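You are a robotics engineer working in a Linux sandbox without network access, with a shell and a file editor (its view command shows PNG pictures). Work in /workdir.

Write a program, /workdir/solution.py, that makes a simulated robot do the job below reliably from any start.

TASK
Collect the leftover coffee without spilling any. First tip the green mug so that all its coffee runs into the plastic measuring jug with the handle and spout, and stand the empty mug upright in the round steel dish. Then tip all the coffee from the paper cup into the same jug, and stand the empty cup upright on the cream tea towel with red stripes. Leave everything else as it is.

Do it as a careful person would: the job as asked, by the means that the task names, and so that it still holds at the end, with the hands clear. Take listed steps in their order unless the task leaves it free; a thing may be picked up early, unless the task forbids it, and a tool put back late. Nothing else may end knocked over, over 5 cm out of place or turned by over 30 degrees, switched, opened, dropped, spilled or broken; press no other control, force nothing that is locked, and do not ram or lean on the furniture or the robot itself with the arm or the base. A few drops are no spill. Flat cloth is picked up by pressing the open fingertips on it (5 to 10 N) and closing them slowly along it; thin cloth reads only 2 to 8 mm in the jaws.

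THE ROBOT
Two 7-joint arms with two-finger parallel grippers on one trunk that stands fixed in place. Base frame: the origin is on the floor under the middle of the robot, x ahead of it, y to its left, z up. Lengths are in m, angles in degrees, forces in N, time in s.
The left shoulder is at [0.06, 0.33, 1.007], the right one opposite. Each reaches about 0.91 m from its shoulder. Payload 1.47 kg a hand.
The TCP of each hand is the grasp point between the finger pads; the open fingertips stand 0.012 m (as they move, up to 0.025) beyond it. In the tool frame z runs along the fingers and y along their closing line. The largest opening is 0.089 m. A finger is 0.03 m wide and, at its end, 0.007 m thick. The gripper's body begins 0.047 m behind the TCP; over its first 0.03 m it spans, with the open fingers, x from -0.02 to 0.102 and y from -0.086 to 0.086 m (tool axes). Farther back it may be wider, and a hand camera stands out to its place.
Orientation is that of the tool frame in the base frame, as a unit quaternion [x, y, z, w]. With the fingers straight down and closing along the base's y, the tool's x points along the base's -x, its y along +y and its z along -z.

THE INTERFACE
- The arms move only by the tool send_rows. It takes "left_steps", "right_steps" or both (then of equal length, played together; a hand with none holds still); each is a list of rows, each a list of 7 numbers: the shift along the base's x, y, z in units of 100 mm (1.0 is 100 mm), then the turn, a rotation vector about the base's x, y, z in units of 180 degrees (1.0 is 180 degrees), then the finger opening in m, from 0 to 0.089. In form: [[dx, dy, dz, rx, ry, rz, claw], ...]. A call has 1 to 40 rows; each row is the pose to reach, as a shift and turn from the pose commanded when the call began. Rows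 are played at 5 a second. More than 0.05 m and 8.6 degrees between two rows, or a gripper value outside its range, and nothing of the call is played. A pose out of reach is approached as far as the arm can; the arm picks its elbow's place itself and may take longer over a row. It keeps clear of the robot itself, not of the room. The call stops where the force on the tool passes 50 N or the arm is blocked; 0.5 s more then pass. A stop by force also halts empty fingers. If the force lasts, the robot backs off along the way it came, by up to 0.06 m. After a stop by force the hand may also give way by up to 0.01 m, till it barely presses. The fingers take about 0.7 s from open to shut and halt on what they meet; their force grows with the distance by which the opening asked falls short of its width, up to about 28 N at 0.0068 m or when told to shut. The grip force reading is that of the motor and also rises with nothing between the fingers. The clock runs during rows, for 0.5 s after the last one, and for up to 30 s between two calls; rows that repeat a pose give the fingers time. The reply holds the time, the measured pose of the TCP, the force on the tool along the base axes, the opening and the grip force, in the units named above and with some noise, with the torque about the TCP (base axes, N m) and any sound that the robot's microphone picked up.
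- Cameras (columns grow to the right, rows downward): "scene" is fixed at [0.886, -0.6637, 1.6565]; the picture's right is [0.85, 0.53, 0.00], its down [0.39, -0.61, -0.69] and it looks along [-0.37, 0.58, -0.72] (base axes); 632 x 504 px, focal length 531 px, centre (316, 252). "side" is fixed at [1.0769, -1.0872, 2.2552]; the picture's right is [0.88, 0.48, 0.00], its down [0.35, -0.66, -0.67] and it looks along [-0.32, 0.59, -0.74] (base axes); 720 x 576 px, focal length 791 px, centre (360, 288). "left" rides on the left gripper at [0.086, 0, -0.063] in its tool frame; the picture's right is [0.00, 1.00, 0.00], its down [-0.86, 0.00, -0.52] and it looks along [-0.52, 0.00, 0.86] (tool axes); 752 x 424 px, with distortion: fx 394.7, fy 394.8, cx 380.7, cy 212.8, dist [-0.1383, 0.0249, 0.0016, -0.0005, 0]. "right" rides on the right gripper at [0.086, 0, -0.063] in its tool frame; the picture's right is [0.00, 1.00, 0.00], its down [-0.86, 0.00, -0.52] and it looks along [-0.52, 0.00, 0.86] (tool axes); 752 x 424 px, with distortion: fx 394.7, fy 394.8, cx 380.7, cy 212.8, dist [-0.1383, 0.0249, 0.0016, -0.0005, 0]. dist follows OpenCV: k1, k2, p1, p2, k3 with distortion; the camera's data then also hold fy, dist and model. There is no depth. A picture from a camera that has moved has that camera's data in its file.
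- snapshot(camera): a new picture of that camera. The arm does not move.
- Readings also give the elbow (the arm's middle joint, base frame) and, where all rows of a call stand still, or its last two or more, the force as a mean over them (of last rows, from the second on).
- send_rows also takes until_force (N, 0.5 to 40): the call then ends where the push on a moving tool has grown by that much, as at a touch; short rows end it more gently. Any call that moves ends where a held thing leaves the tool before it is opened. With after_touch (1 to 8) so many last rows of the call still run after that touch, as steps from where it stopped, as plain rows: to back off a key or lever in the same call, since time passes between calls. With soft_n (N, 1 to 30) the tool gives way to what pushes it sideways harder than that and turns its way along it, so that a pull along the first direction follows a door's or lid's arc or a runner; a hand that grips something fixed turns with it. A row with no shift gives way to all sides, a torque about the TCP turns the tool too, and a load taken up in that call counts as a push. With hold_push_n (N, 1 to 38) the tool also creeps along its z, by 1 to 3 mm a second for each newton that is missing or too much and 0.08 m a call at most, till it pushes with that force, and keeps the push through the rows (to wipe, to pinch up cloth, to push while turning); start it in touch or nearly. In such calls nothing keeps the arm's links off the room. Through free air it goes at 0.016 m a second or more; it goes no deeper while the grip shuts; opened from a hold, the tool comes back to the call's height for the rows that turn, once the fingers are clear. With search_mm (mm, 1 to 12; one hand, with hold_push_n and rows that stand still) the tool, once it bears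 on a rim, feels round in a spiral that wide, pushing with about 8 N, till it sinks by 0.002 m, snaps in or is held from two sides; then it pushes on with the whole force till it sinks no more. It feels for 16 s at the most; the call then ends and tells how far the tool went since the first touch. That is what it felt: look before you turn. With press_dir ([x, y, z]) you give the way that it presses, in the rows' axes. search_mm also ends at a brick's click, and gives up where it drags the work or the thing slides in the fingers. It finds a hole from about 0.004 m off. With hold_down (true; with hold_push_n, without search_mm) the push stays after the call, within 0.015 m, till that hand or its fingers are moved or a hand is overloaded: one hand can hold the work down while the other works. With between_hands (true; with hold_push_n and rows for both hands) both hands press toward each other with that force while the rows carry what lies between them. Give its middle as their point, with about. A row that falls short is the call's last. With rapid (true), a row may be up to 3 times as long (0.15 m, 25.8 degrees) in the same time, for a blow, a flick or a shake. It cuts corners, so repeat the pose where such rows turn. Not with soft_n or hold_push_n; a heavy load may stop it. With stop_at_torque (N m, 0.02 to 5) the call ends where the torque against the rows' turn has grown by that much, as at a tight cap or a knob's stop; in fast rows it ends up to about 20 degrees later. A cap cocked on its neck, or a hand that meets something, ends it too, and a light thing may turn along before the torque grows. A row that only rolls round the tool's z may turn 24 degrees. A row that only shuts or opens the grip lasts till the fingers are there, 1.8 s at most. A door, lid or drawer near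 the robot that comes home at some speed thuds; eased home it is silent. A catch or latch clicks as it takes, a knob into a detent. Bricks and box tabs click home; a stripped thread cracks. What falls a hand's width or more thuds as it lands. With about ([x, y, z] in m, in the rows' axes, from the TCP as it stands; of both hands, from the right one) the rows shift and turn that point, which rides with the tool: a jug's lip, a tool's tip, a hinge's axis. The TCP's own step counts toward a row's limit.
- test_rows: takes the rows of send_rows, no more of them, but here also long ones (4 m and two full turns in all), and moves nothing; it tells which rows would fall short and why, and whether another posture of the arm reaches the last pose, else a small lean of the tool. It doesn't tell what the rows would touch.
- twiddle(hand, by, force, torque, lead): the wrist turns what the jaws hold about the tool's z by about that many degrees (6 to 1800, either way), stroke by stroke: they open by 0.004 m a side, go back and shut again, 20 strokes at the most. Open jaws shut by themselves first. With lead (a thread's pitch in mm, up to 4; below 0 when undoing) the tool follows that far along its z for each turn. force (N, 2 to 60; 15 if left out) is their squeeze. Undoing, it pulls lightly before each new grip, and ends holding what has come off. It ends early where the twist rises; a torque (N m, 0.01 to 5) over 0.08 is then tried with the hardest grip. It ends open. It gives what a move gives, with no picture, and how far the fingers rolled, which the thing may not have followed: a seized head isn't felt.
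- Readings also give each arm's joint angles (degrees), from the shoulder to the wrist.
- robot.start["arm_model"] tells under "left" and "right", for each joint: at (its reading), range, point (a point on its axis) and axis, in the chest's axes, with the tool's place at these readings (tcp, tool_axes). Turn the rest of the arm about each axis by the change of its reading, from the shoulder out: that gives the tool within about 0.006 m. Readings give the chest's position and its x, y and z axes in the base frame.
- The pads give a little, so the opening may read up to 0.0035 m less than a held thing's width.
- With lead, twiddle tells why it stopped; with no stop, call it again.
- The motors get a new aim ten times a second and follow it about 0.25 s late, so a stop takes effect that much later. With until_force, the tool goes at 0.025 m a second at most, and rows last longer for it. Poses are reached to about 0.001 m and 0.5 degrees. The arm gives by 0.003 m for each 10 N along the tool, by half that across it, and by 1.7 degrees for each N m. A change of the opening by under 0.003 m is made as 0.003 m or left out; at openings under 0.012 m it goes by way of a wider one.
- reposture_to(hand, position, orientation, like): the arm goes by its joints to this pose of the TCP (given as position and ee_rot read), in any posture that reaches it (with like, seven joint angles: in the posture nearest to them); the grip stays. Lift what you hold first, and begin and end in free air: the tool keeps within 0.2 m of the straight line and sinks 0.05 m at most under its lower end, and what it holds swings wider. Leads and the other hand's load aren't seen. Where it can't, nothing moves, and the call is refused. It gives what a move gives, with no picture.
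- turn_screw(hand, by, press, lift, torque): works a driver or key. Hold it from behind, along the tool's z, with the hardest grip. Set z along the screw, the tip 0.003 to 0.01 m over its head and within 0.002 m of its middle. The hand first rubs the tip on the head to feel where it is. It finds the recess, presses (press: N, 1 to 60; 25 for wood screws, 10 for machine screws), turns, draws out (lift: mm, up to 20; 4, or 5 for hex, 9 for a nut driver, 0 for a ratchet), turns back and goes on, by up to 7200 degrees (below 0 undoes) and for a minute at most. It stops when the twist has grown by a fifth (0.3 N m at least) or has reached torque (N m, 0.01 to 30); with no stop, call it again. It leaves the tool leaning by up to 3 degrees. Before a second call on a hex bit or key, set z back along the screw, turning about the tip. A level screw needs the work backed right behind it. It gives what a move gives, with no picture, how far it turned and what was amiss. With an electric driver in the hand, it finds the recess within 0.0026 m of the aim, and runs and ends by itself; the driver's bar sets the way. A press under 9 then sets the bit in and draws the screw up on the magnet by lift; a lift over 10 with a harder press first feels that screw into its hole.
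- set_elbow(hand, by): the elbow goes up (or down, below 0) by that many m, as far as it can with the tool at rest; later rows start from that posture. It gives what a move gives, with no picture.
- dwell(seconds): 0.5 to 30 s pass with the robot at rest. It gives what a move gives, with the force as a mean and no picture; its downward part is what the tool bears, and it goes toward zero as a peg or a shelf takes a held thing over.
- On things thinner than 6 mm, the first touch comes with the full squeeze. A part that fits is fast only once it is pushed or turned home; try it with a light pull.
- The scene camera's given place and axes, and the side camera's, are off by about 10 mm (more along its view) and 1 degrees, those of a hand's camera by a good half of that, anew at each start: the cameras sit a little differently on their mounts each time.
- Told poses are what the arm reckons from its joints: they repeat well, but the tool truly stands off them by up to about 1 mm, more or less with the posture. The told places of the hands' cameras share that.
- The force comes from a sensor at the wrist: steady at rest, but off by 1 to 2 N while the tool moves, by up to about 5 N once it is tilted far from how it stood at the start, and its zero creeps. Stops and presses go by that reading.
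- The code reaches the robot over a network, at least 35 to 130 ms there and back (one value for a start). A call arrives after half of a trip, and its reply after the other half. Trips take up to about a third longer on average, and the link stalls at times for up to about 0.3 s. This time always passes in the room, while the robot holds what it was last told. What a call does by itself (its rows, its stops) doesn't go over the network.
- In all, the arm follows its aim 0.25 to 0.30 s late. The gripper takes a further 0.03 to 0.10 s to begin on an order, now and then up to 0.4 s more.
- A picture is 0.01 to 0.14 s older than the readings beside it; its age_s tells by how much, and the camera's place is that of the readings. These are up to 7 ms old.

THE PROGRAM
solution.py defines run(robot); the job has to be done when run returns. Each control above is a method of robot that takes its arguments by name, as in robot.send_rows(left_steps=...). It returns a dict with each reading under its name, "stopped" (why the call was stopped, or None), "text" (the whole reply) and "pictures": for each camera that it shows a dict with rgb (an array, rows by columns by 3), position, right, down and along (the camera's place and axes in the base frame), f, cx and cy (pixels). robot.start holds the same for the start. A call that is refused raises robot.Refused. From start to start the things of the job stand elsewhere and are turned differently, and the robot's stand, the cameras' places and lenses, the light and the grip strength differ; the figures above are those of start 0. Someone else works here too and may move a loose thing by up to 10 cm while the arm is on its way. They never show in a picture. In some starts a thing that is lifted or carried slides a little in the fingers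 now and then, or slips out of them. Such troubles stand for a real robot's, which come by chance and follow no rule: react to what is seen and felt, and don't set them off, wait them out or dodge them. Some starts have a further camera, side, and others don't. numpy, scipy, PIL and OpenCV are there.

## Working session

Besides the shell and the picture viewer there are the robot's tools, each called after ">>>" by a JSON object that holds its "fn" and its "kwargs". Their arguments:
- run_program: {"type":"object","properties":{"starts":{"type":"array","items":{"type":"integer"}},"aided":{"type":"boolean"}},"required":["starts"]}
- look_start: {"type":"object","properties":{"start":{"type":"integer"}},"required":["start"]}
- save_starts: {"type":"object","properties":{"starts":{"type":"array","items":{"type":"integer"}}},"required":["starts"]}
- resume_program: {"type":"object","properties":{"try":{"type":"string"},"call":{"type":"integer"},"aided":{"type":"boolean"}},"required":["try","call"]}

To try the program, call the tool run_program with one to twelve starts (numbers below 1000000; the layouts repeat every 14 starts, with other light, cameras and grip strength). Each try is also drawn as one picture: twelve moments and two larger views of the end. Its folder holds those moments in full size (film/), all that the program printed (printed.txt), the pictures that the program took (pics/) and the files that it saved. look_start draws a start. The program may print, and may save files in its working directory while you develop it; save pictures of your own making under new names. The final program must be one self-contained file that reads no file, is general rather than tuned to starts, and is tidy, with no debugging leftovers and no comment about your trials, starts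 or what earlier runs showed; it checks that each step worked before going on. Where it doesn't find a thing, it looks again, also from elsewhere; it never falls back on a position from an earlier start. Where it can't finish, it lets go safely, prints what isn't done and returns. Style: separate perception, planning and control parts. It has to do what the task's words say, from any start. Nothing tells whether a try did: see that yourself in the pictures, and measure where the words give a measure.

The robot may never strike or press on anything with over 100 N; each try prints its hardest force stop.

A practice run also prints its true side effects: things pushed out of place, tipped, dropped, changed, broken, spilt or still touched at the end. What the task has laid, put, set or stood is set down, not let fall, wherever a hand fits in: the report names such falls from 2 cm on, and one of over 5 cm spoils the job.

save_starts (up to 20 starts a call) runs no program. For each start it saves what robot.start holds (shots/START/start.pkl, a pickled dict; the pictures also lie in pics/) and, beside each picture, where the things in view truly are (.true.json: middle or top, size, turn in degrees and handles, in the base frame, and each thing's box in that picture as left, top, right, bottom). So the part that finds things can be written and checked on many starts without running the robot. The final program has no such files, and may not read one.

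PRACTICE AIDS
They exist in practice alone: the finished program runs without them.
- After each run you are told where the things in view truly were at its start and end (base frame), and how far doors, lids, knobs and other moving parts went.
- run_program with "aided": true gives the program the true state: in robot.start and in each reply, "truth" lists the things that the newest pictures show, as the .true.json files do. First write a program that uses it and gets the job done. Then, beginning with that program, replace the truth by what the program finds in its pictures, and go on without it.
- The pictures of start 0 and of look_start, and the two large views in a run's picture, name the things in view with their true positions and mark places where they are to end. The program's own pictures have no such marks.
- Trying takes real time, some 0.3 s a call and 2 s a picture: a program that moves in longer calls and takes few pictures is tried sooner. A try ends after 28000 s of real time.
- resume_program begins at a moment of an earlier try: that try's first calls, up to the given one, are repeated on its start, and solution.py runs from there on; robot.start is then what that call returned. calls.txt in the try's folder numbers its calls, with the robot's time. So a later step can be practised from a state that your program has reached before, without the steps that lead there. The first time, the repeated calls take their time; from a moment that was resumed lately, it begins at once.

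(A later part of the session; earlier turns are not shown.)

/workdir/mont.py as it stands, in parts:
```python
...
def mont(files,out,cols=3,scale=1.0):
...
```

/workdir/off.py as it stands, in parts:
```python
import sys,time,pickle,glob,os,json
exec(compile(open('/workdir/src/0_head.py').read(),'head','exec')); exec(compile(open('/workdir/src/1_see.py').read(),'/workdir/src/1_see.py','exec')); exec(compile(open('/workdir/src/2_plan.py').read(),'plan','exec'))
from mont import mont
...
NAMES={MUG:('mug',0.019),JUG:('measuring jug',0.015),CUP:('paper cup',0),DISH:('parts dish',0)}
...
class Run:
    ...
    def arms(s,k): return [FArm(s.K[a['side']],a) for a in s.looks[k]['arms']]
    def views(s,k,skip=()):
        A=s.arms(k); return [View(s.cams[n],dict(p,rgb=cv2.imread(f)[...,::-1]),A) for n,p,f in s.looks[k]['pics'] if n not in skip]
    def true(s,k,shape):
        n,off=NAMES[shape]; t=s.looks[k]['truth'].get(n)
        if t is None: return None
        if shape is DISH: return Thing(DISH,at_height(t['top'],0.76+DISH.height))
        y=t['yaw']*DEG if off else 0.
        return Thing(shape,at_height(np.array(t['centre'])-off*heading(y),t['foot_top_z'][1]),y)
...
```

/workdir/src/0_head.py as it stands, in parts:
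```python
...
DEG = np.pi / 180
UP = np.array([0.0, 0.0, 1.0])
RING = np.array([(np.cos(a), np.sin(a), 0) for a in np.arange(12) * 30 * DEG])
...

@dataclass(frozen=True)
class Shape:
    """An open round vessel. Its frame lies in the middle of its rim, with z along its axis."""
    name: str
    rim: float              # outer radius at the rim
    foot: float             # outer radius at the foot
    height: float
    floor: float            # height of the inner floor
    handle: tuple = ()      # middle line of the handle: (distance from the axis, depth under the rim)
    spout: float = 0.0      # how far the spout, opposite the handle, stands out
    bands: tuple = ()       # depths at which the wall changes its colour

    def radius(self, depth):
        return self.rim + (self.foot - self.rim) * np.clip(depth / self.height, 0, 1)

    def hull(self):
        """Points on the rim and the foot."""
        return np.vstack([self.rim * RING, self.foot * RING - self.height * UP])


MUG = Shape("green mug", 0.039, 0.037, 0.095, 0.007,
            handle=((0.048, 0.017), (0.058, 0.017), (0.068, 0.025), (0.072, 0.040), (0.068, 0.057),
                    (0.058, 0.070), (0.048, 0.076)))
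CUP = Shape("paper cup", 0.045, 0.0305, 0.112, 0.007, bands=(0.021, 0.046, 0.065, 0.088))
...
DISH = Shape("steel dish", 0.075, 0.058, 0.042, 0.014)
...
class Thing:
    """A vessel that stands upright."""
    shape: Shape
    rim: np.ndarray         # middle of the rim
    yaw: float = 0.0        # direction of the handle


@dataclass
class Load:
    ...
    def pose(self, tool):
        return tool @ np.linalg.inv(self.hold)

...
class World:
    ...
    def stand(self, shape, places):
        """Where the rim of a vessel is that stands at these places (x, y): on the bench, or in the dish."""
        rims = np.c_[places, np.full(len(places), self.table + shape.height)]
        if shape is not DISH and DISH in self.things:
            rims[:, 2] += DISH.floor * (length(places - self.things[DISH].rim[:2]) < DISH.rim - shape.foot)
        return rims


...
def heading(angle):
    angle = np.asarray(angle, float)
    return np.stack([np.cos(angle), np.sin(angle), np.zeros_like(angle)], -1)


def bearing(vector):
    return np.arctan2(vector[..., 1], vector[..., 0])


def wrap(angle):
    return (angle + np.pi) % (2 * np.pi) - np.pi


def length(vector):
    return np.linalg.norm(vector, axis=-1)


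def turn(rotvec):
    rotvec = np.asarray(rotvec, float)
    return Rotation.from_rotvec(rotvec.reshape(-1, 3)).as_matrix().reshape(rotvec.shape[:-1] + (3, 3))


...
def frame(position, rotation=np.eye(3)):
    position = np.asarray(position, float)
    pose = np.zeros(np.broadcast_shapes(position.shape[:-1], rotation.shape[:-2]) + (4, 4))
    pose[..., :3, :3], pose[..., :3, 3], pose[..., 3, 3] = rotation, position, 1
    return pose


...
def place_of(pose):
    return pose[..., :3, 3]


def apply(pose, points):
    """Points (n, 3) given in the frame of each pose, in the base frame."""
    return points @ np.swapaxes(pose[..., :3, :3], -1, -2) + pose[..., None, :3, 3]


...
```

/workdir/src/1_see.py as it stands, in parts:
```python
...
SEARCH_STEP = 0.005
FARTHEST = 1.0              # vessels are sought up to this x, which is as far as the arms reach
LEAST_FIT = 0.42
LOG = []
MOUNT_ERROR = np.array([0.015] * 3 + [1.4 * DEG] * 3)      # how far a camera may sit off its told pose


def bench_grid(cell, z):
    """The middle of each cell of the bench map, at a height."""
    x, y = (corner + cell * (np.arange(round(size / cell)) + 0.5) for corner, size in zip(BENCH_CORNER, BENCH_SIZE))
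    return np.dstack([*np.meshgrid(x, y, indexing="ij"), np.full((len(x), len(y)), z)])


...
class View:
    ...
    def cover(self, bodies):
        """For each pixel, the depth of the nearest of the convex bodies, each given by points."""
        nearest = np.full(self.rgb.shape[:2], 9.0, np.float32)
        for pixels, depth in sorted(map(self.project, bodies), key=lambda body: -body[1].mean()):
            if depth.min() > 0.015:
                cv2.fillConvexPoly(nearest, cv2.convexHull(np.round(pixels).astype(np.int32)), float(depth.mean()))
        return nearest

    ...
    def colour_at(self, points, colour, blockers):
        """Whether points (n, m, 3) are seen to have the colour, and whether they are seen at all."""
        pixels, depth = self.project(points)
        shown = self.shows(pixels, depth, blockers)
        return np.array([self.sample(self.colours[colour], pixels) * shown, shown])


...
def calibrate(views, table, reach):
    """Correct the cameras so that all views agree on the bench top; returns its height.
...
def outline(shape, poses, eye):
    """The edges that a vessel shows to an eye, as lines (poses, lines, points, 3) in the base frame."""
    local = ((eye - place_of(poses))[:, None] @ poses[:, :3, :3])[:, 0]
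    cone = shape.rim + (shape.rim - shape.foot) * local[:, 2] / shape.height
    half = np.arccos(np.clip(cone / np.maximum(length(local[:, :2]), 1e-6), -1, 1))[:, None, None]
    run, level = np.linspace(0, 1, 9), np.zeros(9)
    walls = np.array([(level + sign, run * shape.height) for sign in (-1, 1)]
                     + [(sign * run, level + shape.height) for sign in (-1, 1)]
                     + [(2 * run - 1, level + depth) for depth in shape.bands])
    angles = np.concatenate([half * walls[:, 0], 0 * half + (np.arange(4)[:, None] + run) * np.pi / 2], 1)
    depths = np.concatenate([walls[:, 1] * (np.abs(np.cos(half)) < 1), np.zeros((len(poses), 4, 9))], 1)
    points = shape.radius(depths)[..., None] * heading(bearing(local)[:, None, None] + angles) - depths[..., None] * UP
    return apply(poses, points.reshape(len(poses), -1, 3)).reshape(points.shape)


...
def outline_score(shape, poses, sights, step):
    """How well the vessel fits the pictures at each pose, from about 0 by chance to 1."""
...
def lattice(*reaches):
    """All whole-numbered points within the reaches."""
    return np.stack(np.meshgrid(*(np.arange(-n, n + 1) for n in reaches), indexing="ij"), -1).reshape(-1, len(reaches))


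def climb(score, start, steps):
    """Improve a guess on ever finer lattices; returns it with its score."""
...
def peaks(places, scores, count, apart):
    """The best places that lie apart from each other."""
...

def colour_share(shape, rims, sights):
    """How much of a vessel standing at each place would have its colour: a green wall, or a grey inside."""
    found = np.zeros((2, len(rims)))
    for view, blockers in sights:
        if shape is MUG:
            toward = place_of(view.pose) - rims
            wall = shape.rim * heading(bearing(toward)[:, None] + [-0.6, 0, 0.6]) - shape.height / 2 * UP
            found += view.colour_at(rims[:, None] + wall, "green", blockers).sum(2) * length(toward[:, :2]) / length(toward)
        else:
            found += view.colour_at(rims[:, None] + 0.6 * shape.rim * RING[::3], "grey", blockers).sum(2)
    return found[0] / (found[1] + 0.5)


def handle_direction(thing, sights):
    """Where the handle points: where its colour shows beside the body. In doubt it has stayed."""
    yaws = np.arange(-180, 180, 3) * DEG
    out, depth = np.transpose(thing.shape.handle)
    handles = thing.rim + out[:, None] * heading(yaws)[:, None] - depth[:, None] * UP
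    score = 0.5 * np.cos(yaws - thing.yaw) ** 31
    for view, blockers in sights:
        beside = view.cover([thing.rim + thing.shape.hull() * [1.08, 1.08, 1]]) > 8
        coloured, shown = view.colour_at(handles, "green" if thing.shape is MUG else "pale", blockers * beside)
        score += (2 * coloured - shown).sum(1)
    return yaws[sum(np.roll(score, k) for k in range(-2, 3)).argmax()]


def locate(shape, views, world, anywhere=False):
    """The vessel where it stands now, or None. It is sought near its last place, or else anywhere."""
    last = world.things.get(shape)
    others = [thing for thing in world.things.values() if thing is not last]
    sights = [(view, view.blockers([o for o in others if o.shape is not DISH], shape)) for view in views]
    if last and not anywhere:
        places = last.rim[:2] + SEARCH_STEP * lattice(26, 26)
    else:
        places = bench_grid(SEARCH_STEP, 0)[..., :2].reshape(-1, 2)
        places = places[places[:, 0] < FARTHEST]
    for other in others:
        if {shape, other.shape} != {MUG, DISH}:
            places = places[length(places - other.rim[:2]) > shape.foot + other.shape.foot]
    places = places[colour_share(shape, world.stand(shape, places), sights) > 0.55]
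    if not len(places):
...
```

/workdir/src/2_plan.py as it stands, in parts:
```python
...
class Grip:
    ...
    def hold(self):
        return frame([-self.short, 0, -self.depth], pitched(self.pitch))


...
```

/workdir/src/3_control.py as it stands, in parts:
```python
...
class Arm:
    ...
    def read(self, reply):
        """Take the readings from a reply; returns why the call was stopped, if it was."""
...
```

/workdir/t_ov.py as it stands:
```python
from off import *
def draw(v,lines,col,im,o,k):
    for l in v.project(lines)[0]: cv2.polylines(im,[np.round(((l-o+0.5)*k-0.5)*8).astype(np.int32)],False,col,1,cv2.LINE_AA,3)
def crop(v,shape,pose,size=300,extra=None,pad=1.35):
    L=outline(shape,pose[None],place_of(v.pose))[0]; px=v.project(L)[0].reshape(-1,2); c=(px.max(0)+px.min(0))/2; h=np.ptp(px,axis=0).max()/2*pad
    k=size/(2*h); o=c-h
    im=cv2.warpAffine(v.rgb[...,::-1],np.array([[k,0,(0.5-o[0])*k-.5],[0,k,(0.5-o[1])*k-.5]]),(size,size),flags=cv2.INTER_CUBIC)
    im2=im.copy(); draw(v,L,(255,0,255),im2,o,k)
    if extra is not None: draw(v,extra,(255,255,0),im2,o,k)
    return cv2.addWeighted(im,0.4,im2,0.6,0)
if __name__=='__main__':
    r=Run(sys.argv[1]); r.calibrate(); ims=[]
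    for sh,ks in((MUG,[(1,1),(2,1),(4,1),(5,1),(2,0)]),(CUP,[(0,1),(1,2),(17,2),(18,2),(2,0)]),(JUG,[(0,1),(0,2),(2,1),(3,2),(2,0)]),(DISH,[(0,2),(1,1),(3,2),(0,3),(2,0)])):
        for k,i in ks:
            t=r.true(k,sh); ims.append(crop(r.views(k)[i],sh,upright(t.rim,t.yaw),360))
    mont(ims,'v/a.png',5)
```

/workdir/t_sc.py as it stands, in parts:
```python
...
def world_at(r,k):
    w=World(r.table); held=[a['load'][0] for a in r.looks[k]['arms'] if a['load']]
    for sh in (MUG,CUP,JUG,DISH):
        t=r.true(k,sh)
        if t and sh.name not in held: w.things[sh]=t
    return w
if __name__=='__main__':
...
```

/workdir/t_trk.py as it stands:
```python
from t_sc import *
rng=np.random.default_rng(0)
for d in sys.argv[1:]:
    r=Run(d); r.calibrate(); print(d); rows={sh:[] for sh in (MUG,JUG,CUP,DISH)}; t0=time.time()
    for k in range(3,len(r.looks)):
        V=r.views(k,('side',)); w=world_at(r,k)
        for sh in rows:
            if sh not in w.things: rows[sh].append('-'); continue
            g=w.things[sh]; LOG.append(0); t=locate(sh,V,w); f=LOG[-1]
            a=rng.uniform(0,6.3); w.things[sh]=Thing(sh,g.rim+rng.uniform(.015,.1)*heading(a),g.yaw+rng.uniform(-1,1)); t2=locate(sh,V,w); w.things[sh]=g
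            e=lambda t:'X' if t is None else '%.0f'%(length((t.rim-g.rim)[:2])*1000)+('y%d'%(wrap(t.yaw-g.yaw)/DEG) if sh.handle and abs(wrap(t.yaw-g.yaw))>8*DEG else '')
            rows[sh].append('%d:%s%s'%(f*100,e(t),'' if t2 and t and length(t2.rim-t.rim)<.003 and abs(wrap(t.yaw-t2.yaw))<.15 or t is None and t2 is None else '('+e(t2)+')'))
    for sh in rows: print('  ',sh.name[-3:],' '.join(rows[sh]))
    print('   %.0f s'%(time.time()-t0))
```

View /workdir/v/a.png

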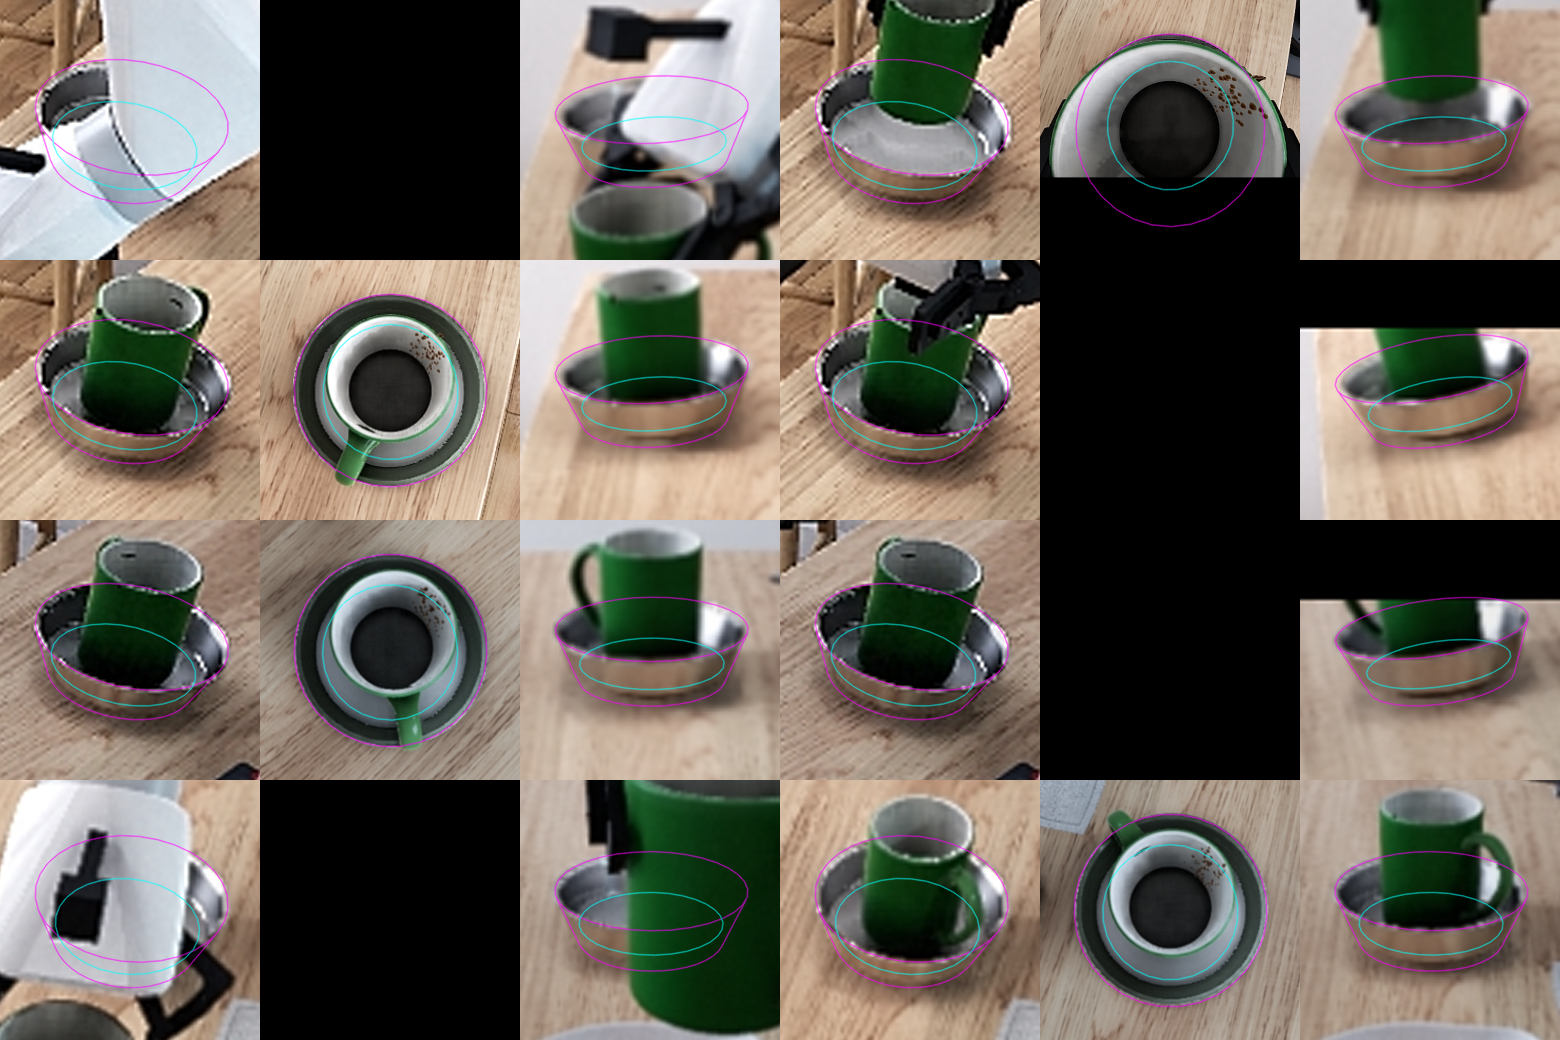

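```bash
cd /workdir; python3 - <<'E'
s=open('src/1_see.py').read()
a=s.index('def colour_share'); s=s[:a]
s+='''def colour_share(shape, rims, sights):
    """How much of a vessel standing at each place would have its colour: a green wall, or a grey inside."""
    found = np.zeros((2, len(rims)))
    for view, blockers in sights:
        if shape is MUG:
            toward = place_of(view.pose) - rims
            wall = shape.rim * heading(bearing(toward)[:, None] + [-0.6, 0, 0.6]) - shape.height / 2 * UP
            sideways = length(toward[:, :2]) / length(toward)
            found += view.colour_at(rims[:, None] + wall, "green", blockers).sum(2) * sideways
        else:
            found += view.colour_at(rims[:, None] + 0.7 * shape.rim * RING[::3], "grey", blockers).sum(2)
    return found[0] / (found[1] + 0.5)


def handle_direction(thing, sights):
    """Where the handle points: where its colour shows beside the body. In doubt it has stayed."""
    colour, telling = ("green", 1.0) if thing.shape is MUG else ("pale", 0.3)
    yaws = np.arange(-180, 180, 3) * DEG
    out, depth = np.transpose(thing.shape.handle)
    handles = thing.rim + out[:, None] * heading(yaws)[:, None] - depth[:, None] * UP
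    score = 3.0 * np.exp(-(wrap(yaws - thing.yaw) / (8 * DEG)) ** 2) * (thing.fit > 0)
    for view, blockers in sights:
        beside = view.cover([thing.rim + thing.shape.hull() * [1.15, 1.15, 1]]) > 8
        coloured, shown = view.colour_at(handles, colour, blockers * beside).sum(2)
        score += telling * coloured - (shown - coloured)
    return yaws[sum(np.roll(score, k) * (3 - abs(k)) for k in range(-2, 3)).argmax()]


def locate(shape, views, world, anywhere=False):
    """The vessel where it stands now, or None. It is sought near its last place, or else anywhere."""
    last = world.things.get(shape)
    others = [thing for thing in world.things.values() if thing is not last]
    sights = [(view, view.blockers([thing for thing in others if thing.shape is not DISH], shape)) for view in views]

    def near_last(places, distance):
        return length(places - last.rim[:2]) < distance if last else False

    def score(places, step):
        return outline_score(shape, frame(world.stand(shape, places)), sights, step) + 0.06 * near_last(places, 0.008)

    if last and not anywhere:
        places = last.rim[:2] + SEARCH_STEP * lattice(26, 26)
    else:
        places = bench_grid(SEARCH_STEP, 0)[..., :2].reshape(-1, 2)
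        places = places[places[:, 0] < FARTHEST]
    for other in others:
        if {shape, other.shape} != {MUG, DISH}:
            places = places[length(places - other.rim[:2]) > shape.foot + other.shape.foot]
    places = places[(colour_share(shape, world.stand(shape, places), sights) > 0.5) | near_last(places, SAME_PLACE)]
    if not len(places):
        return None
    starts = peaks(places, score(places, SEARCH_STEP), 5, 0.02)
    place, fit = max((climb(score, start, (0.002, 0.0007)) for start in starts), key=lambda found: found[1])
    LOG.append(fit)
    if fit < LEAST_FIT:
        return None
    if near_last(place, SAME_PLACE) and fit < min(last.fit, GOOD_FIT):
        return last
    thing = replace(last or Thing(shape, None), rim=world.stand(shape, place[None])[0])
    return replace(thing, fit=fit, yaw=handle_direction(thing, sights) if shape.handle else 0.0)


def locate_in_hand(load, tool, views, world):
    """The load as it lies in the fingers now, or None. It can slide on the pads and turn between them."""
    sights = [(view, view.blockers(world.things.values(), load.shape)) for view in views]

    def holds(slips):
        """Slips are shifts along the vessel's axes and a turn about the closing line, as an arc."""
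        return frame(place_of(load.hold) + slips[..., :3], turn(slips[..., 3:] / 0.05 * [0, 1, 0]) @ load.hold[:3, :3])

    def score(slips, step):
        poses = tool @ np.linalg.inv(holds(slips)) @ np.diag([1 + load.shape.bulge, 1 - load.shape.bulge, 1, 1])
        return outline_score(load.shape, poses, sights, step) - 3 * length(slips)

    slips = 0.003 * lattice(6, 0, 8, 6)
    starts = peaks(slips, score(slips, 0.003), 3, 0.008)
    slip, fit = max((climb(score, start, (0.0012, 0.0005)) for start in starts), key=lambda found: found[1])
    LOG.append(fit)
    return replace(load, hold=holds(slip)) if fit > 0.3 else None
'''
s=s.replace('LEAST_FIT = 0.42\n','LEAST_FIT = 0.42\nGOOD_FIT = 0.62\nSAME_PLACE = 0.015\n')
s=s.replace('''    points = shape.radius(depths)[..., None] * heading(bearing(local)[:, None, None] + angles) - depths[..., None] * UP
''','''    points = shape.radius(depths)[..., None] * heading(bearing(local)[:, None, None] + angles) - depths[..., None] * UP
''')
open('src/1_see.py','w').write(s)
h=open('src/0_head.py').read()
h=h.replace('''    yaw: float = 0.0        # direction of the handle
''','''    yaw: float = 0.0        # direction of the handle
    fit: float = 0.0        # how well it was seen there, up to about 1
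''')
h=h.replace('''changes its colour
''','''changes its colour
    bulge: float = 0.0      # by which share the grip squeezes it oval
''')
open('src/0_head.py','w').write(h)
t=open('t_sc.py').read().replace("w.things[sh]=t\n","w.things[sh]=replace(t,fit=0.7)\n"); open('t_sc.py','w').write(t)
E
sed -i 's/Thing(sh,g.rim+rng.uniform(.015,.1)\*heading(a),g.yaw+rng.uniform(-1,1))/Thing(sh,g.rim+rng.uniform(.015,.1)*heading(a),g.yaw+rng.uniform(-1,1),.7)/; s/abs(wrap(t.yaw-t2.yaw))<.15/(not sh.handle or abs(wrap(t.yaw-t2.yaw))<.15)/' t_trk.py
(python3 t_trk.py runs/005_start0 runs/006_start{1,2,4} > /tmp/a.txt &  python3 t_trk.py runs/006_start{5,6,7} > /tmp/b.txt; wait); cat /tmp/a.txt /tmp/b.txt
```

```text
runs/005_start0
   mug 84:0 85:0 78:2y-38 - - - - - - - - - 80:2 68:2(2y-36) 64:1(1y-41) 64:1(1y-23) 68:2(2y104) 73:1 68:1(1y-38) 64:1(2y104) 64:1(1y-36) 72:1(1y-50) 72:1(2y-41) 70:1(2y-20) 64:2(1y104) 73:1(1y-50)
   jug 66:1 66:2 65:2 67:1 63:1 63:1 66:1 66:3 63:1 63:1 64:3 63:3 64:3 67:2 66:2 66:2 65:2 65:2 68:1 65:1 58:0 65:2 65:2 61:0 62:2 59:0
   cup 67:2 67:2 67:2(6) 67:2 67:2 67:2 67:2 67:2 67:2 67:2 67:2 67:2 67:2 79:1 80:1 76:1 - - - - - - - - - 74:1
   ish 63:1 57:0 49:0 63:6 52:0(8) 56:0(7) 57:0(9) 58:0 52:0(8) 53:0(8) 63:4 63:1 66:1 54:0 53:0(4) 54:0(3) 54:0(4) 54:0(4) 60:0(4) 54:0(4) 54:0(4) 53:0(3) 53:0(4) 63:4 54:0(3) 63:3
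   13 s
runs/006_start1
   mug 84:1 83:2 73:2(2y42) - - - - - - - - - 78:2 52:0(5y22) 64:4(3y49) 64:4(3y9) 52:0(5) 67:6(6y27) 69:4(4y18) 61:0(5y18) 65:3 69:6 68:6 74:3(2y13) 54:0(3y54) 74:4
   jug 68:1 66:1(2y54) 65:2(2y36) 67:2(1y54) 68:1(2y52) 71:1 64:2(2y81) 64:1 67:1 67:1(1y52) 64:1(1y54) 63:1(1y54) 64:1(1y54) 68:1(2y24) 68:1 68:2(2y31) 67:1 68:1 67:1 67:2 66:1(2y31) 66:1 65:1 61:0(2y-22) 64:1 62:1(1y49)
   cup 62:2(9) 62:2(9) 62:1 64:1 70:1 62:1(6) 63:1 62:1(9) 69:1 69:2 62:1 62:1(9) 62:1(9) 81:1 75:1 72:1 - - - - - - - - - 65:2
   ish 64:1 54:0(6) 42:0(X) 58:0(6) 61:0 57:0(6) 54:0(6) 57:0(5) 61:0 61:0(4) 65:2 66:2 70:2 64:5 51:0(6) 52:0(5) 64:4 58:0(4) 60:0(4) 58:0(4) 52:0(6) 58:0(6) 58:0(4) 59:0 63:4(6) 58:0(4)
   14 s
runs/006_start2
   mug 84:1 84:2 78:2 - - - - - - - - - 75:2 62:6(5y-35) 65:5(5y-11) 66:4 59:0(5) 73:4 66:4(5y-56) 66:4 66:5(5y-44) 74:5 75:5 72:1 62:5 71:1(1y-22)
   jug 68:2 71:1 71:1 66:1 69:1 71:2 63:2 66:1 70:1 70:2 69:1 69:1 69:1 70:1 69:1 68:1 66:1 61:0 60:0 58:0 59:0 62:1 62:1 62:1 62:2(2y27) 64:1(1y48)
   cup 34:X 33:X 34:X 33:X 31:X 35:X 33:X 35:X 31:X 31:X 34:X 33:X 33:X 77:1 71:1 57:0(4) - - - - - - - - - 63:1
   ish 64:4 53:0 50:0(3) 62:4 44:0(X) 50:0(7) 55:0(7) 59:0(7) 40:X 42:0(X) 64:3 60:0(5) 66:1 57:0(9) 54:0 53:0(5) 57:0 56:0(3) 56:0(8) 55:0(6) 54:0(5) 56:0 55:0(3) 58:0 59:0(4) 61:0
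   14 s
runs/006_start4
   mug 83:1 81:1 70:1(X) - - - - - - - - - 76:1 61:0(3y27) 68:1 68:1(1y36) 62:3(2y27) 73:2 68:1 68:1(1y20) 68:1(1y47) 72:2 72:1 66:2(2y9) 64:1 70:1
   jug 62:2 59:0(3y-9) 59:0 61:0 59:0 62:1 64:1(1y33) 60:0 58:0(1y-18) 58:0 58:0(3) 59:0(3) 58:0(3) 63:3(3y-9) 60:0(3y-9) 59:0 61:0 60:0(3y-9) 60:0(3) 59:0 58:0(3) 60:0(4) 60:0(3) 61:0(4) 60:0(3) 58:0(3y-9)
   cup 73:3 73:3 73:3 73:3 72:3 73:3 73:3 73:3 73:3 73:3 73:3 73:3 73:3 81:3 80:1 78:2 - - - - - - - - - 68:2
   ish 55:0 52:0(5) 52:0(5) 61:0 59:0 59:0 60:0 64:2 58:0 58:0 62:2 59:0 72:0 60:0 61:0 60:0 59:0 61:0 61:0 61:0 61:0 62:0 61:0 50:0 63:1 61:0
   12 s
runs/006_start5
   mug 78:1 77:2 74:2 77:2 77:1 75:1 76:1 77:1 76:1 78:1 77:1 52:0 - - - - - - - - - 75:2 64:2(2y57) 62:2 62:2 62:2 70:1 63:2 63:2 62:1 69:1 69:1(2y-86) 68:5 56:0(6y-11) 68:5
   jug 70:1 69:1 69:1(1y14) 70:1 68:1(1y-180) 69:1(1y18) 70:1 69:1(1y23) 70:1 68:1 65:1 66:1(1y14) 67:0 66:1 68:1 67:1 52:0(2y-42) 67:1 67:1 64:1(2y23) 64:1(1y-176) 64:1(2y21) 69:1(1y30) 67:1 68:1 66:0 67:1(1y30) 67:1(1y-42) 62:2(2y36) 64:1(0y9) 68:1(1y-45) 68:1 68:1(1y23) 69:1(1y45) 66:1
   cup 66:0 66:0 66:0 66:0 66:0 66:0 66:0 66:0 66:0 67:0 66:0 66:0 66:0 66:0 66:0 66:0 66:0 66:0 66:0 66:0 66:0 66:0 78:0 80:0 73:1 - - - - - - - - - 73:1
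   ish 61:0(4) 58:0(7) 62:4 61:0(4) 57:0(9) 60:0(4) 62:4 57:0(8) 61:0(3) 61:0 44:0(X) 35:X 56:0(5) 48:0 57:0 53:0(7) 54:0(4) 51:0 52:0 62:2 60:0 65:1 50:0(3) 48:0(5) 49:0(3) 50:0 51:0 50:0(5) 48:0(5) 48:0(3) 50:0(3) 49:0(3) 57:0 59:0(4) 59:0(4)
   18 s
runs/006_start6
   mug 88:2 88:1 83:2(2y16) - - - - - - - - - 76:1 60:0(1y118) 68:3 68:2 59:0(2y-28) 69:2 68:2(3y-10) 67:2(2) 68:3(3y-55) 68:2 68:2 71:4 63:2 71:4
   jug 69:2 68:2 68:2 70:2 68:2 67:1 67:2 69:2(2y16) 68:2(2y-36) 68:2(2y-36) 67:2 67:2 67:2 69:1 70:1 71:1 68:1 68:1 70:1 67:1 64:1 67:1 67:1 65:2(1y-27) 66:1 63:2
   cup 72:2 72:2 73:2 73:2 75:2 73:2 72:2 72:2 75:2 75:2 72:2 72:2 73:2 82:1 78:2 72:1 - - - - - - - - - 69:1
   ish 65:2 62:3 55:0(7) 67:1 63:1 57:0 59:0 65:2 62:2 62:2 68:1 67:1 72:1 63:1 59:0 60:0 64:1 61:0 60:0 59:0 59:0 63:1 63:1 68:1 69:2(4) 67:2
   14 s
runs/006_start7
   mug 84:2 83:3 82:2 - - - - - - - - - 75:3 53:0(6y122) 67:7(7y122) 67:7(6y-38) 55:0(6y-14) 64:7 67:7(7y9) 67:7 67:7(7y-41) 65:7(8y-56) 66:7 74:8 59:0(5y-36) 74:7(8y-29)
   jug 71:1 69:2 69:2 68:2 64:2 68:1 68:2 66:2 63:2 64:2 66:2 66:2 66:2 68:1 66:1 68:1 67:1 62:1 66:2 68:1 62:1 61:0 61:0 65:1 65:1 69:1
   cup 70:2 70:2 70:2 70:2 74:3 70:2 70:2 70:2 73:2 73:2 70:2 70:2 70:2 78:2 78:1 62:2 - - - - - - - - - 65:2
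   ish 59:0 47:0(3) 50:0 58:0 43:0(X) 52:0(3) 54:0(3) 61:0 43:0(X) 43:0(X) 62:2 60:0(3) 66:3 59:0(X) 55:0 55:0 59:0 61:0 55:0 55:0 54:0 59:0 59:0(15) 58:0 63:2 60:0
   14 s
```

```bash
cd /workdir; cat > t_x.py <<'E'
from t_ov import *
from t_sc import world_at
ims=[]
r=Run('runs/005_start0'); r.calibrate(); k=5
w=world_at(r,k); t=locate(MUG,r.views(k),w); g=r.true(k,MUG); print(t.yaw/DEG,g.yaw/DEG)
out,depth=np.transpose(MUG.handle)
for v in r.views(k):
    ims.append(crop(v,MUG,frame(t.rim),400,extra=np.array([t.rim+out[:,None]*heading(y)-depth[:,None]*UP for y in (t.yaw,g.yaw)]),pad=2))
mont(ims,'v/a.png',4)
E
python3 t_x.py
cat > t_hand.py <<'E'
from t_sc import *
import dataclasses
BUL=float(os.environ.get('BUL',0)); object.__setattr__(CUP,'bulge',BUL)
for d in sys.argv[1:]:
    r=Run(d); r.calibrate(); print(d); t0=time.time(); cur={}; rows={MUG:[],CUP:[]}
    for k in range(3,len(r.looks)):
        for a in r.arms(k):
            if not a.load: continue
            sh=a.load.shape; V=r.views(k,('side',)); w=world_at(r,k)
            L=cur.setdefault(sh,a.load); L2=locate_in_hand(L,a.tool,V,w); L=cur[sh]=L2 or L
            n,off=NAMES[sh]; t=r.looks[k]['truth'][n]; P=L.pose(a.tool)
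            c=apply(P,(off*heading(L.handle)-sh.height/2*UP)[None])[0]; e=(c-np.array(t['centre']))@P[:3,:3]*1000
            rows[sh].append('%d(%.0f,%.0f,%.0f|%.0f)'%(LOG[-1]*100,*e,np.degrees(np.arccos(min(1,P[2,2])))-t['tilt']))
    for sh in rows: print('  ',sh.name[-3:],' '.join(rows[sh]))
    print('   %.0f s'%(time.time()-t0))
E
(python3 t_hand.py runs/005_start0 runs/006_start{1,2,4} > /tmp/a.txt &  python3 t_hand.py runs/006_start{5,6,7} > /tmp/b.txt; wait); cat /tmp/a.txt /tmp/b.txt
```

```text
123.0 171.0
runs/005_start0
   mug 76(-1,-1,2|1) 81(-1,-0,-0|1) 80(-0,-1,-0|0) 74(-0,-1,1|0) 75(-1,-1,2|1) 80(-1,-1,1|2) 81(-1,-1,1|2) 74(-1,-1,2|2) 73(-1,-1,0|-0)
   cup 44(-5,-3,-0|1) 44(-2,-3,0|0) 40(-2,-3,0|-0) 43(-1,-5,-3|0) 50(-1,-5,-2|0) 43(-1,-3,0|0) 42(-2,-2,0|0) 40(-2,-6,-1|1) 42(-1,-6,-1|0)
   7 s
runs/006_start1
   mug 70(-2,1,1|1) 78(-2,1,2|2) 74(-2,-0,-1|1) 70(-2,-0,-2|0) 65(-1,1,1|0) 76(-1,1,0|1) 76(-0,0,1|1) 74(-3,1,2|3) 75(-5,1,3|4)
   cup 47(-2,-5,-1|1) 42(-2,-6,-1|1) 42(-3,-6,-2|0) 41(-3,-6,-1|0) 43(-4,-6,0|-0) 43(-3,-5,-2|0) 45(-2,-5,-2|0) 34(-4,-3,-3|0) 34(2,-3,-3|3)
   7 s
runs/006_start2
   mug 75(1,-0,1|1) 75(1,-0,0|2) 75(0,-0,0|1) 64(1,0,1|1) 72(1,1,2|-0) 75(0,-1,1|3) 76(0,-0,1|3) 73(-1,0,-1|4) 72(0,1,0|3)
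   cup 41(10,-0,-9|10) 31(-4,4,-1|1) 36(-2,6,-2|-0) 44(-2,7,0|0) 23(-1,8,-0|1) 37(-4,6,-1|0) 38(-4,6,-1|0) 28(-4,6,-1|-1) 34(-2,7,1|-0)
   7 s
runs/006_start4
   mug 70(-1,1,1|1) 71(-0,1,0|1) 72(1,1,-0|-0) 73(0,0,0|-0) 60(-0,2,1|-1) 72(0,1,0|1) 73(1,1,0|2) 71(-1,1,0|1) 72(-1,1,-0|1)
   cup 49(-4,2,-1|-1) 47(-4,2,-2|1) 42(-2,2,-7|5) 48(-2,-1,-2|2) 56(-1,-2,-2|2) 46(-2,-1,-2|-3) 47(-2,-1,-2|-3) 44(-1,-3,-0|0) 50(-0,-2,-1|0)
   7 s
runs/006_start5
   mug 69(-0,-1,1|1) 72(0,-1,2|0) 70(-1,-2,1|0) 65(3,-2,2|-3) 58(3,-3,2|-4) 70(1,-1,2|1) 70(1,-1,2|1) 66(-2,-1,0|3) 68(-1,-1,1|3)
   cup 46(-0,3,-0|1) 37(-1,3,-0|0) 40(-1,4,-1|-0) 44(-0,3,-0|-0) 46(0,1,-1|0) 38(-0,-2,-1|2) 40(-0,-5,-1|1) 40(-3,-4,1|1) 44(-3,-6,0|1)
   7 s
runs/006_start6
   mug 77(-3,-1,2|3) 77(-1,-1,1|2) 78(-2,-1,1|2) 77(-1,-1,1|1) 73(-2,-1,1|-0) 78(-1,-1,1|1) 79(-1,-1,1|1) 76(-0,-1,1|-1) 73(-0,-1,2|0)
   cup 40(-1,3,-0|2) 41(-2,6,-0|0) 41(-1,5,-1|0) 39(-2,3,-2|1) 51(1,3,-1|0) 43(-1,5,-1|-0) 43(-1,5,-1|-0) 33(1,6,0|5) 36(0,5,-1|2)
   7 s
runs/006_start7
   mug 75(-3,-2,2|0) 77(-3,-3,1|1) 76(-2,-1,1|0) 74(-3,-1,2|0) 73(-2,-2,2|1) 77(-3,-3,1|1) 78(-3,-3,1|1) 73(-0,-2,0|2) 74(-2,-3,1|0)
   cup 38(-1,2,-1|1) 44(-0,5,-0|-0) 43(0,3,-1|0) 48(-3,6,0|1) 36(-3,8,0|0) 43(-2,6,0|0) 44(-2,6,0|0) 28(-1,6,0|0) 28(-2,6,-0|0)
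   7 s
```

View /workdir/v/a.png

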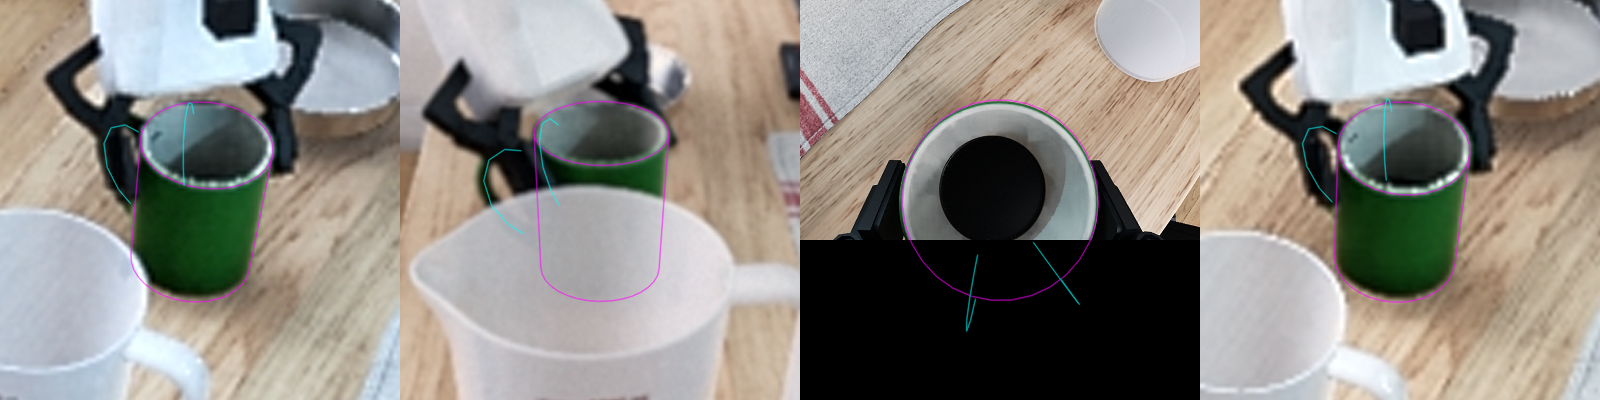

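```bash
cd /workdir; python3 - <<'E'
s=open('src/1_see.py').read()
s=s.replace('''        beside = view.cover([thing.rim + thing.shape.hull() * [1.15, 1.15, 1]]) > 8
        coloured, shown = view.colour_at(handles, colour, blockers * beside).sum(2)
        score += telling * coloured - (shown - coloured)
''','''        beside = blockers * (view.cover([thing.rim + thing.shape.hull() * [1.15, 1.15, 1]]) > 8)
        score += (telling * view.colour_at(handles, colour, beside) - view.colour_at(handles, "wood", beside))[0].sum(1)
''')
open('src/1_see.py','w').write(s)
E
for b in 0.05 0.08 0.11; do echo BUL $b; (BUL=$b python3 t_hand.py runs/005_start0 runs/006_start{1,2,4} > /tmp/a.txt &  BUL=$b python3 t_hand.py runs/006_start{5,6,7} > /tmp/b.txt; wait); cat /tmp/a.txt /tmp/b.txt | grep cup; done
```

```text
BUL 0.05
   cup 51(-3,1,0|1) 44(-4,2,-1|2) 43(-4,2,-3|-1) 41(-4,2,-3|-1) 51(-2,2,-2|-1) 43(-4,-0,-2|2) 44(-4,-1,-2|3) 40(-3,-3,-0|0) 38(-4,-2,-0|1)
   cup 46(-5,-1,-1|1) 43(-2,1,0|2) 42(-3,-1,-1|-0) 43(-5,-3,-2|-0) 44(-6,-3,-0|0) 41(-3,-4,-2|1) 44(-5,-2,-2|0) 39(-6,-4,-3|0) 37(-4,-2,-5|0)
   cup 37(-1,-5,-1|1) 27(-1,-4,-2|-0) 41(-2,-3,-1|0) 47(-4,-1,-1|-0) 40(-3,-2,-2|-0) 27(-2,-3,-2|0) 27(-2,-3,-2|0) 38(-2,-3,-1|2) 40(-3,-3,0|0)
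   cup 51(-5,-2,0|-1) 47(-3,-2,-0|1) 48(-4,1,-4|0) 53(-2,1,-3|3) 55(-2,-1,-3|2) 47(-3,-1,-0|-0) 49(-3,-1,-0|-0) 48(-2,-2,0|2) 51(-1,-2,0|1)
   cup 49(0,3,1|1) 40(-2,-1,1|1) 43(-3,1,-2|-1) 49(-2,-0,-2|-1) 49(-2,-2,-2|-0) 43(-0,-3,-1|3) 43(-0,-3,-1|3) 41(-3,-1,1|0) 42(-3,-2,1|1)
   cup 43(-4,-2,0|1) 41(-6,0,-3|2) 49(-5,1,-3|-1) 48(-4,-2,-4|-1) 53(-4,-2,-3|-0) 42(-5,0,-3|2) 42(-5,0,-3|2) 39(-3,-3,-1|1) 39(-3,-3,-2|0)
   cup 47(-2,0,-2|2) 39(-1,2,-2|0) 41(-0,1,-1|1) 51(-0,1,-2|1) 43(1,-1,-3|1) 39(-1,2,-1|2) 40(-0,4,0|1) 41(6,1,-2|0) 35(3,-2,-0|0)
BUL 0.08
BUL 0.11Traceback (most recent call last):
  File "/workdir/t_hand.py", line 9, in <module>
    sh=a.load.shape; V=r.views(k,('side',)); w=world_at(r,k)
                                               ~~~~~~~~^^^^^
  File "/workdir/t_sc.py", line 5, in world_at
    t=r.true(k,sh)
  File "/workdir/off.py", line 29, in true
    n,off=NAMES[shape]; t=s.looks[k]['truth'].get(n)
          ~~~~~^^^^^^^
KeyError: Shape(name='paper cup', rim=0.045, foot=0.0305, height=0.112, floor=0.007, handle=(), spout=0.0, bands=(0.021, 0.046, 0.065, 0.088), bulge=0.08)
Traceback (most recent call last):
  File "/workdir/t_hand.py", line 9, in <module>
    sh=a.load.shape; V=r.views(k,('side',)); w=world_at(r,k)
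                                               ~~~~~~~~^^^^^
  File "/workdir/t_sc.py", line 5, in world_at
    t=r.true(k,sh)
  File "/workdir/off.py", line 29, in true
    n,off=NAMES[shape]; t=s.looks[k]['truth'].get(n)
          ~~~~~^^^^^^^
KeyError: Shape(name='paper cup', rim=0.045, foot=0.0305, height=0.112, floor=0.007, handle=(), spout=0.0, bands=(0.021, 0.046, 0.065, 0.088), bulge=0.08)
Traceback (most recent call last):
  File "/workdir/t_hand.py", line 9, in <module>
    sh=a.load.shape; V=r.views(k,('side',)); w=world_at(r,k)
                                               ~~~~~~~~^^^^^
  File "/workdir/t_sc.py", line 5, in world_at
    t=r.true(k,sh)
  File "/workdir/off.py", line 29, in true
    n,off=NAMES[shape]; t=s.looks[k]['truth'].get(n)
          ~~~~~^^^^^^^
KeyError: Shape(name='paper cup', rim=0.045, foot=0.0305, height=0.112, floor=0.007, handle=(), spout=0.0, bands=(0.021, 0.046, 0.065, 0.088), bulge=0.11)
Traceback (most recent call last):
  File "/workdir/t_hand.py", line 9, in <module>
    sh=a.load.shape; V=r.views(k,('side',)); w=world_at(r,k)
                                               ~~~~~~~~^^^^^
  File "/workdir/t_sc.py", line 5, in world_at
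    t=r.true(k,sh)
  File "/workdir/off.py", line 29, in true
    n,off=NAMES[shape]; t=s.looks[k]['truth'].get(n)
          ~~~~~^^^^^^^
KeyError: Shape(name='paper cup', rim=0.045, foot=0.0305, height=0.112, floor=0.007, handle=(), spout=0.0, bands=(0.021, 0.046, 0.065, 0.088), bulge=0.11)
```

```bash
cd /workdir; sed -i 's/@dataclass(frozen=True)\nclass Shape/XX/' src/0_head.py; python3 - <<'E'
h=open('/workdir/src/0_head.py').read().replace('@dataclass(frozen=True)\nclass Shape','@dataclass(frozen=True, eq=False)\nclass Shape'); open('/workdir/src/0_head.py','w').write(h)
E
cat > t_x.py <<'E'
from t_ov import *
ims=[]
for d in ('005_start0','006_start2','006_start7','006_start4'):
    r=Run('runs/'+d); r.calibrate()
    for k in (19,):
        a=r.arms(k)[1]; P=a.load.pose(a.tool); P[:3,3]+=np.array(r.looks[k]['truth']['paper cup']['centre'])-apply(P,-.056*UP[None])[0]
        print(d,a.width,r.looks[k]['truth']['paper cup'])
        for v in r.views(k)[:3]: ims.append(crop(v,CUP,P,400,pad=1.15))
        k=22;  a=r.arms(k)[1]; P=a.load.pose(a.tool); P[:3,3]+=np.array(r.looks[k]['truth']['paper cup']['centre'])-apply(P,-.056*UP[None])[0]
        ims.append(crop(r.views(k)[1],CUP,P,400,pad=1.15))
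mont(ims,'v/a.png',4)
E
python3 t_x.py
```

```text
005_start0 0.0693 {'name': 'paper cup', 'centre': [0.534, -0.406, 0.99], 'size': [0.09, 0.088, 0.112], 'yaw': 72.0, 'tilt': 0, 'foot_top_z': [0.934, 1.047]}
006_start2 0.0696 {'name': 'paper cup', 'centre': [0.417, -0.383, 0.989], 'size': [0.09, 0.088, 0.112], 'yaw': 63.0, 'tilt': 0, 'foot_top_z': [0.933, 1.046]}
006_start7 0.0699 {'name': 'paper cup', 'centre': [0.497, -0.453, 0.991], 'size': [0.09, 0.088, 0.112], 'yaw': 147.0, 'tilt': 0, 'foot_top_z': [0.934, 1.047]}
006_start4 0.0695 {'name': 'paper cup', 'centre': [0.521, -0.398, 0.989], 'size': [0.09, 0.088, 0.112], 'yaw': -178.0, 'tilt': 5, 'foot_top_z': [0.929, 1.05]}
```

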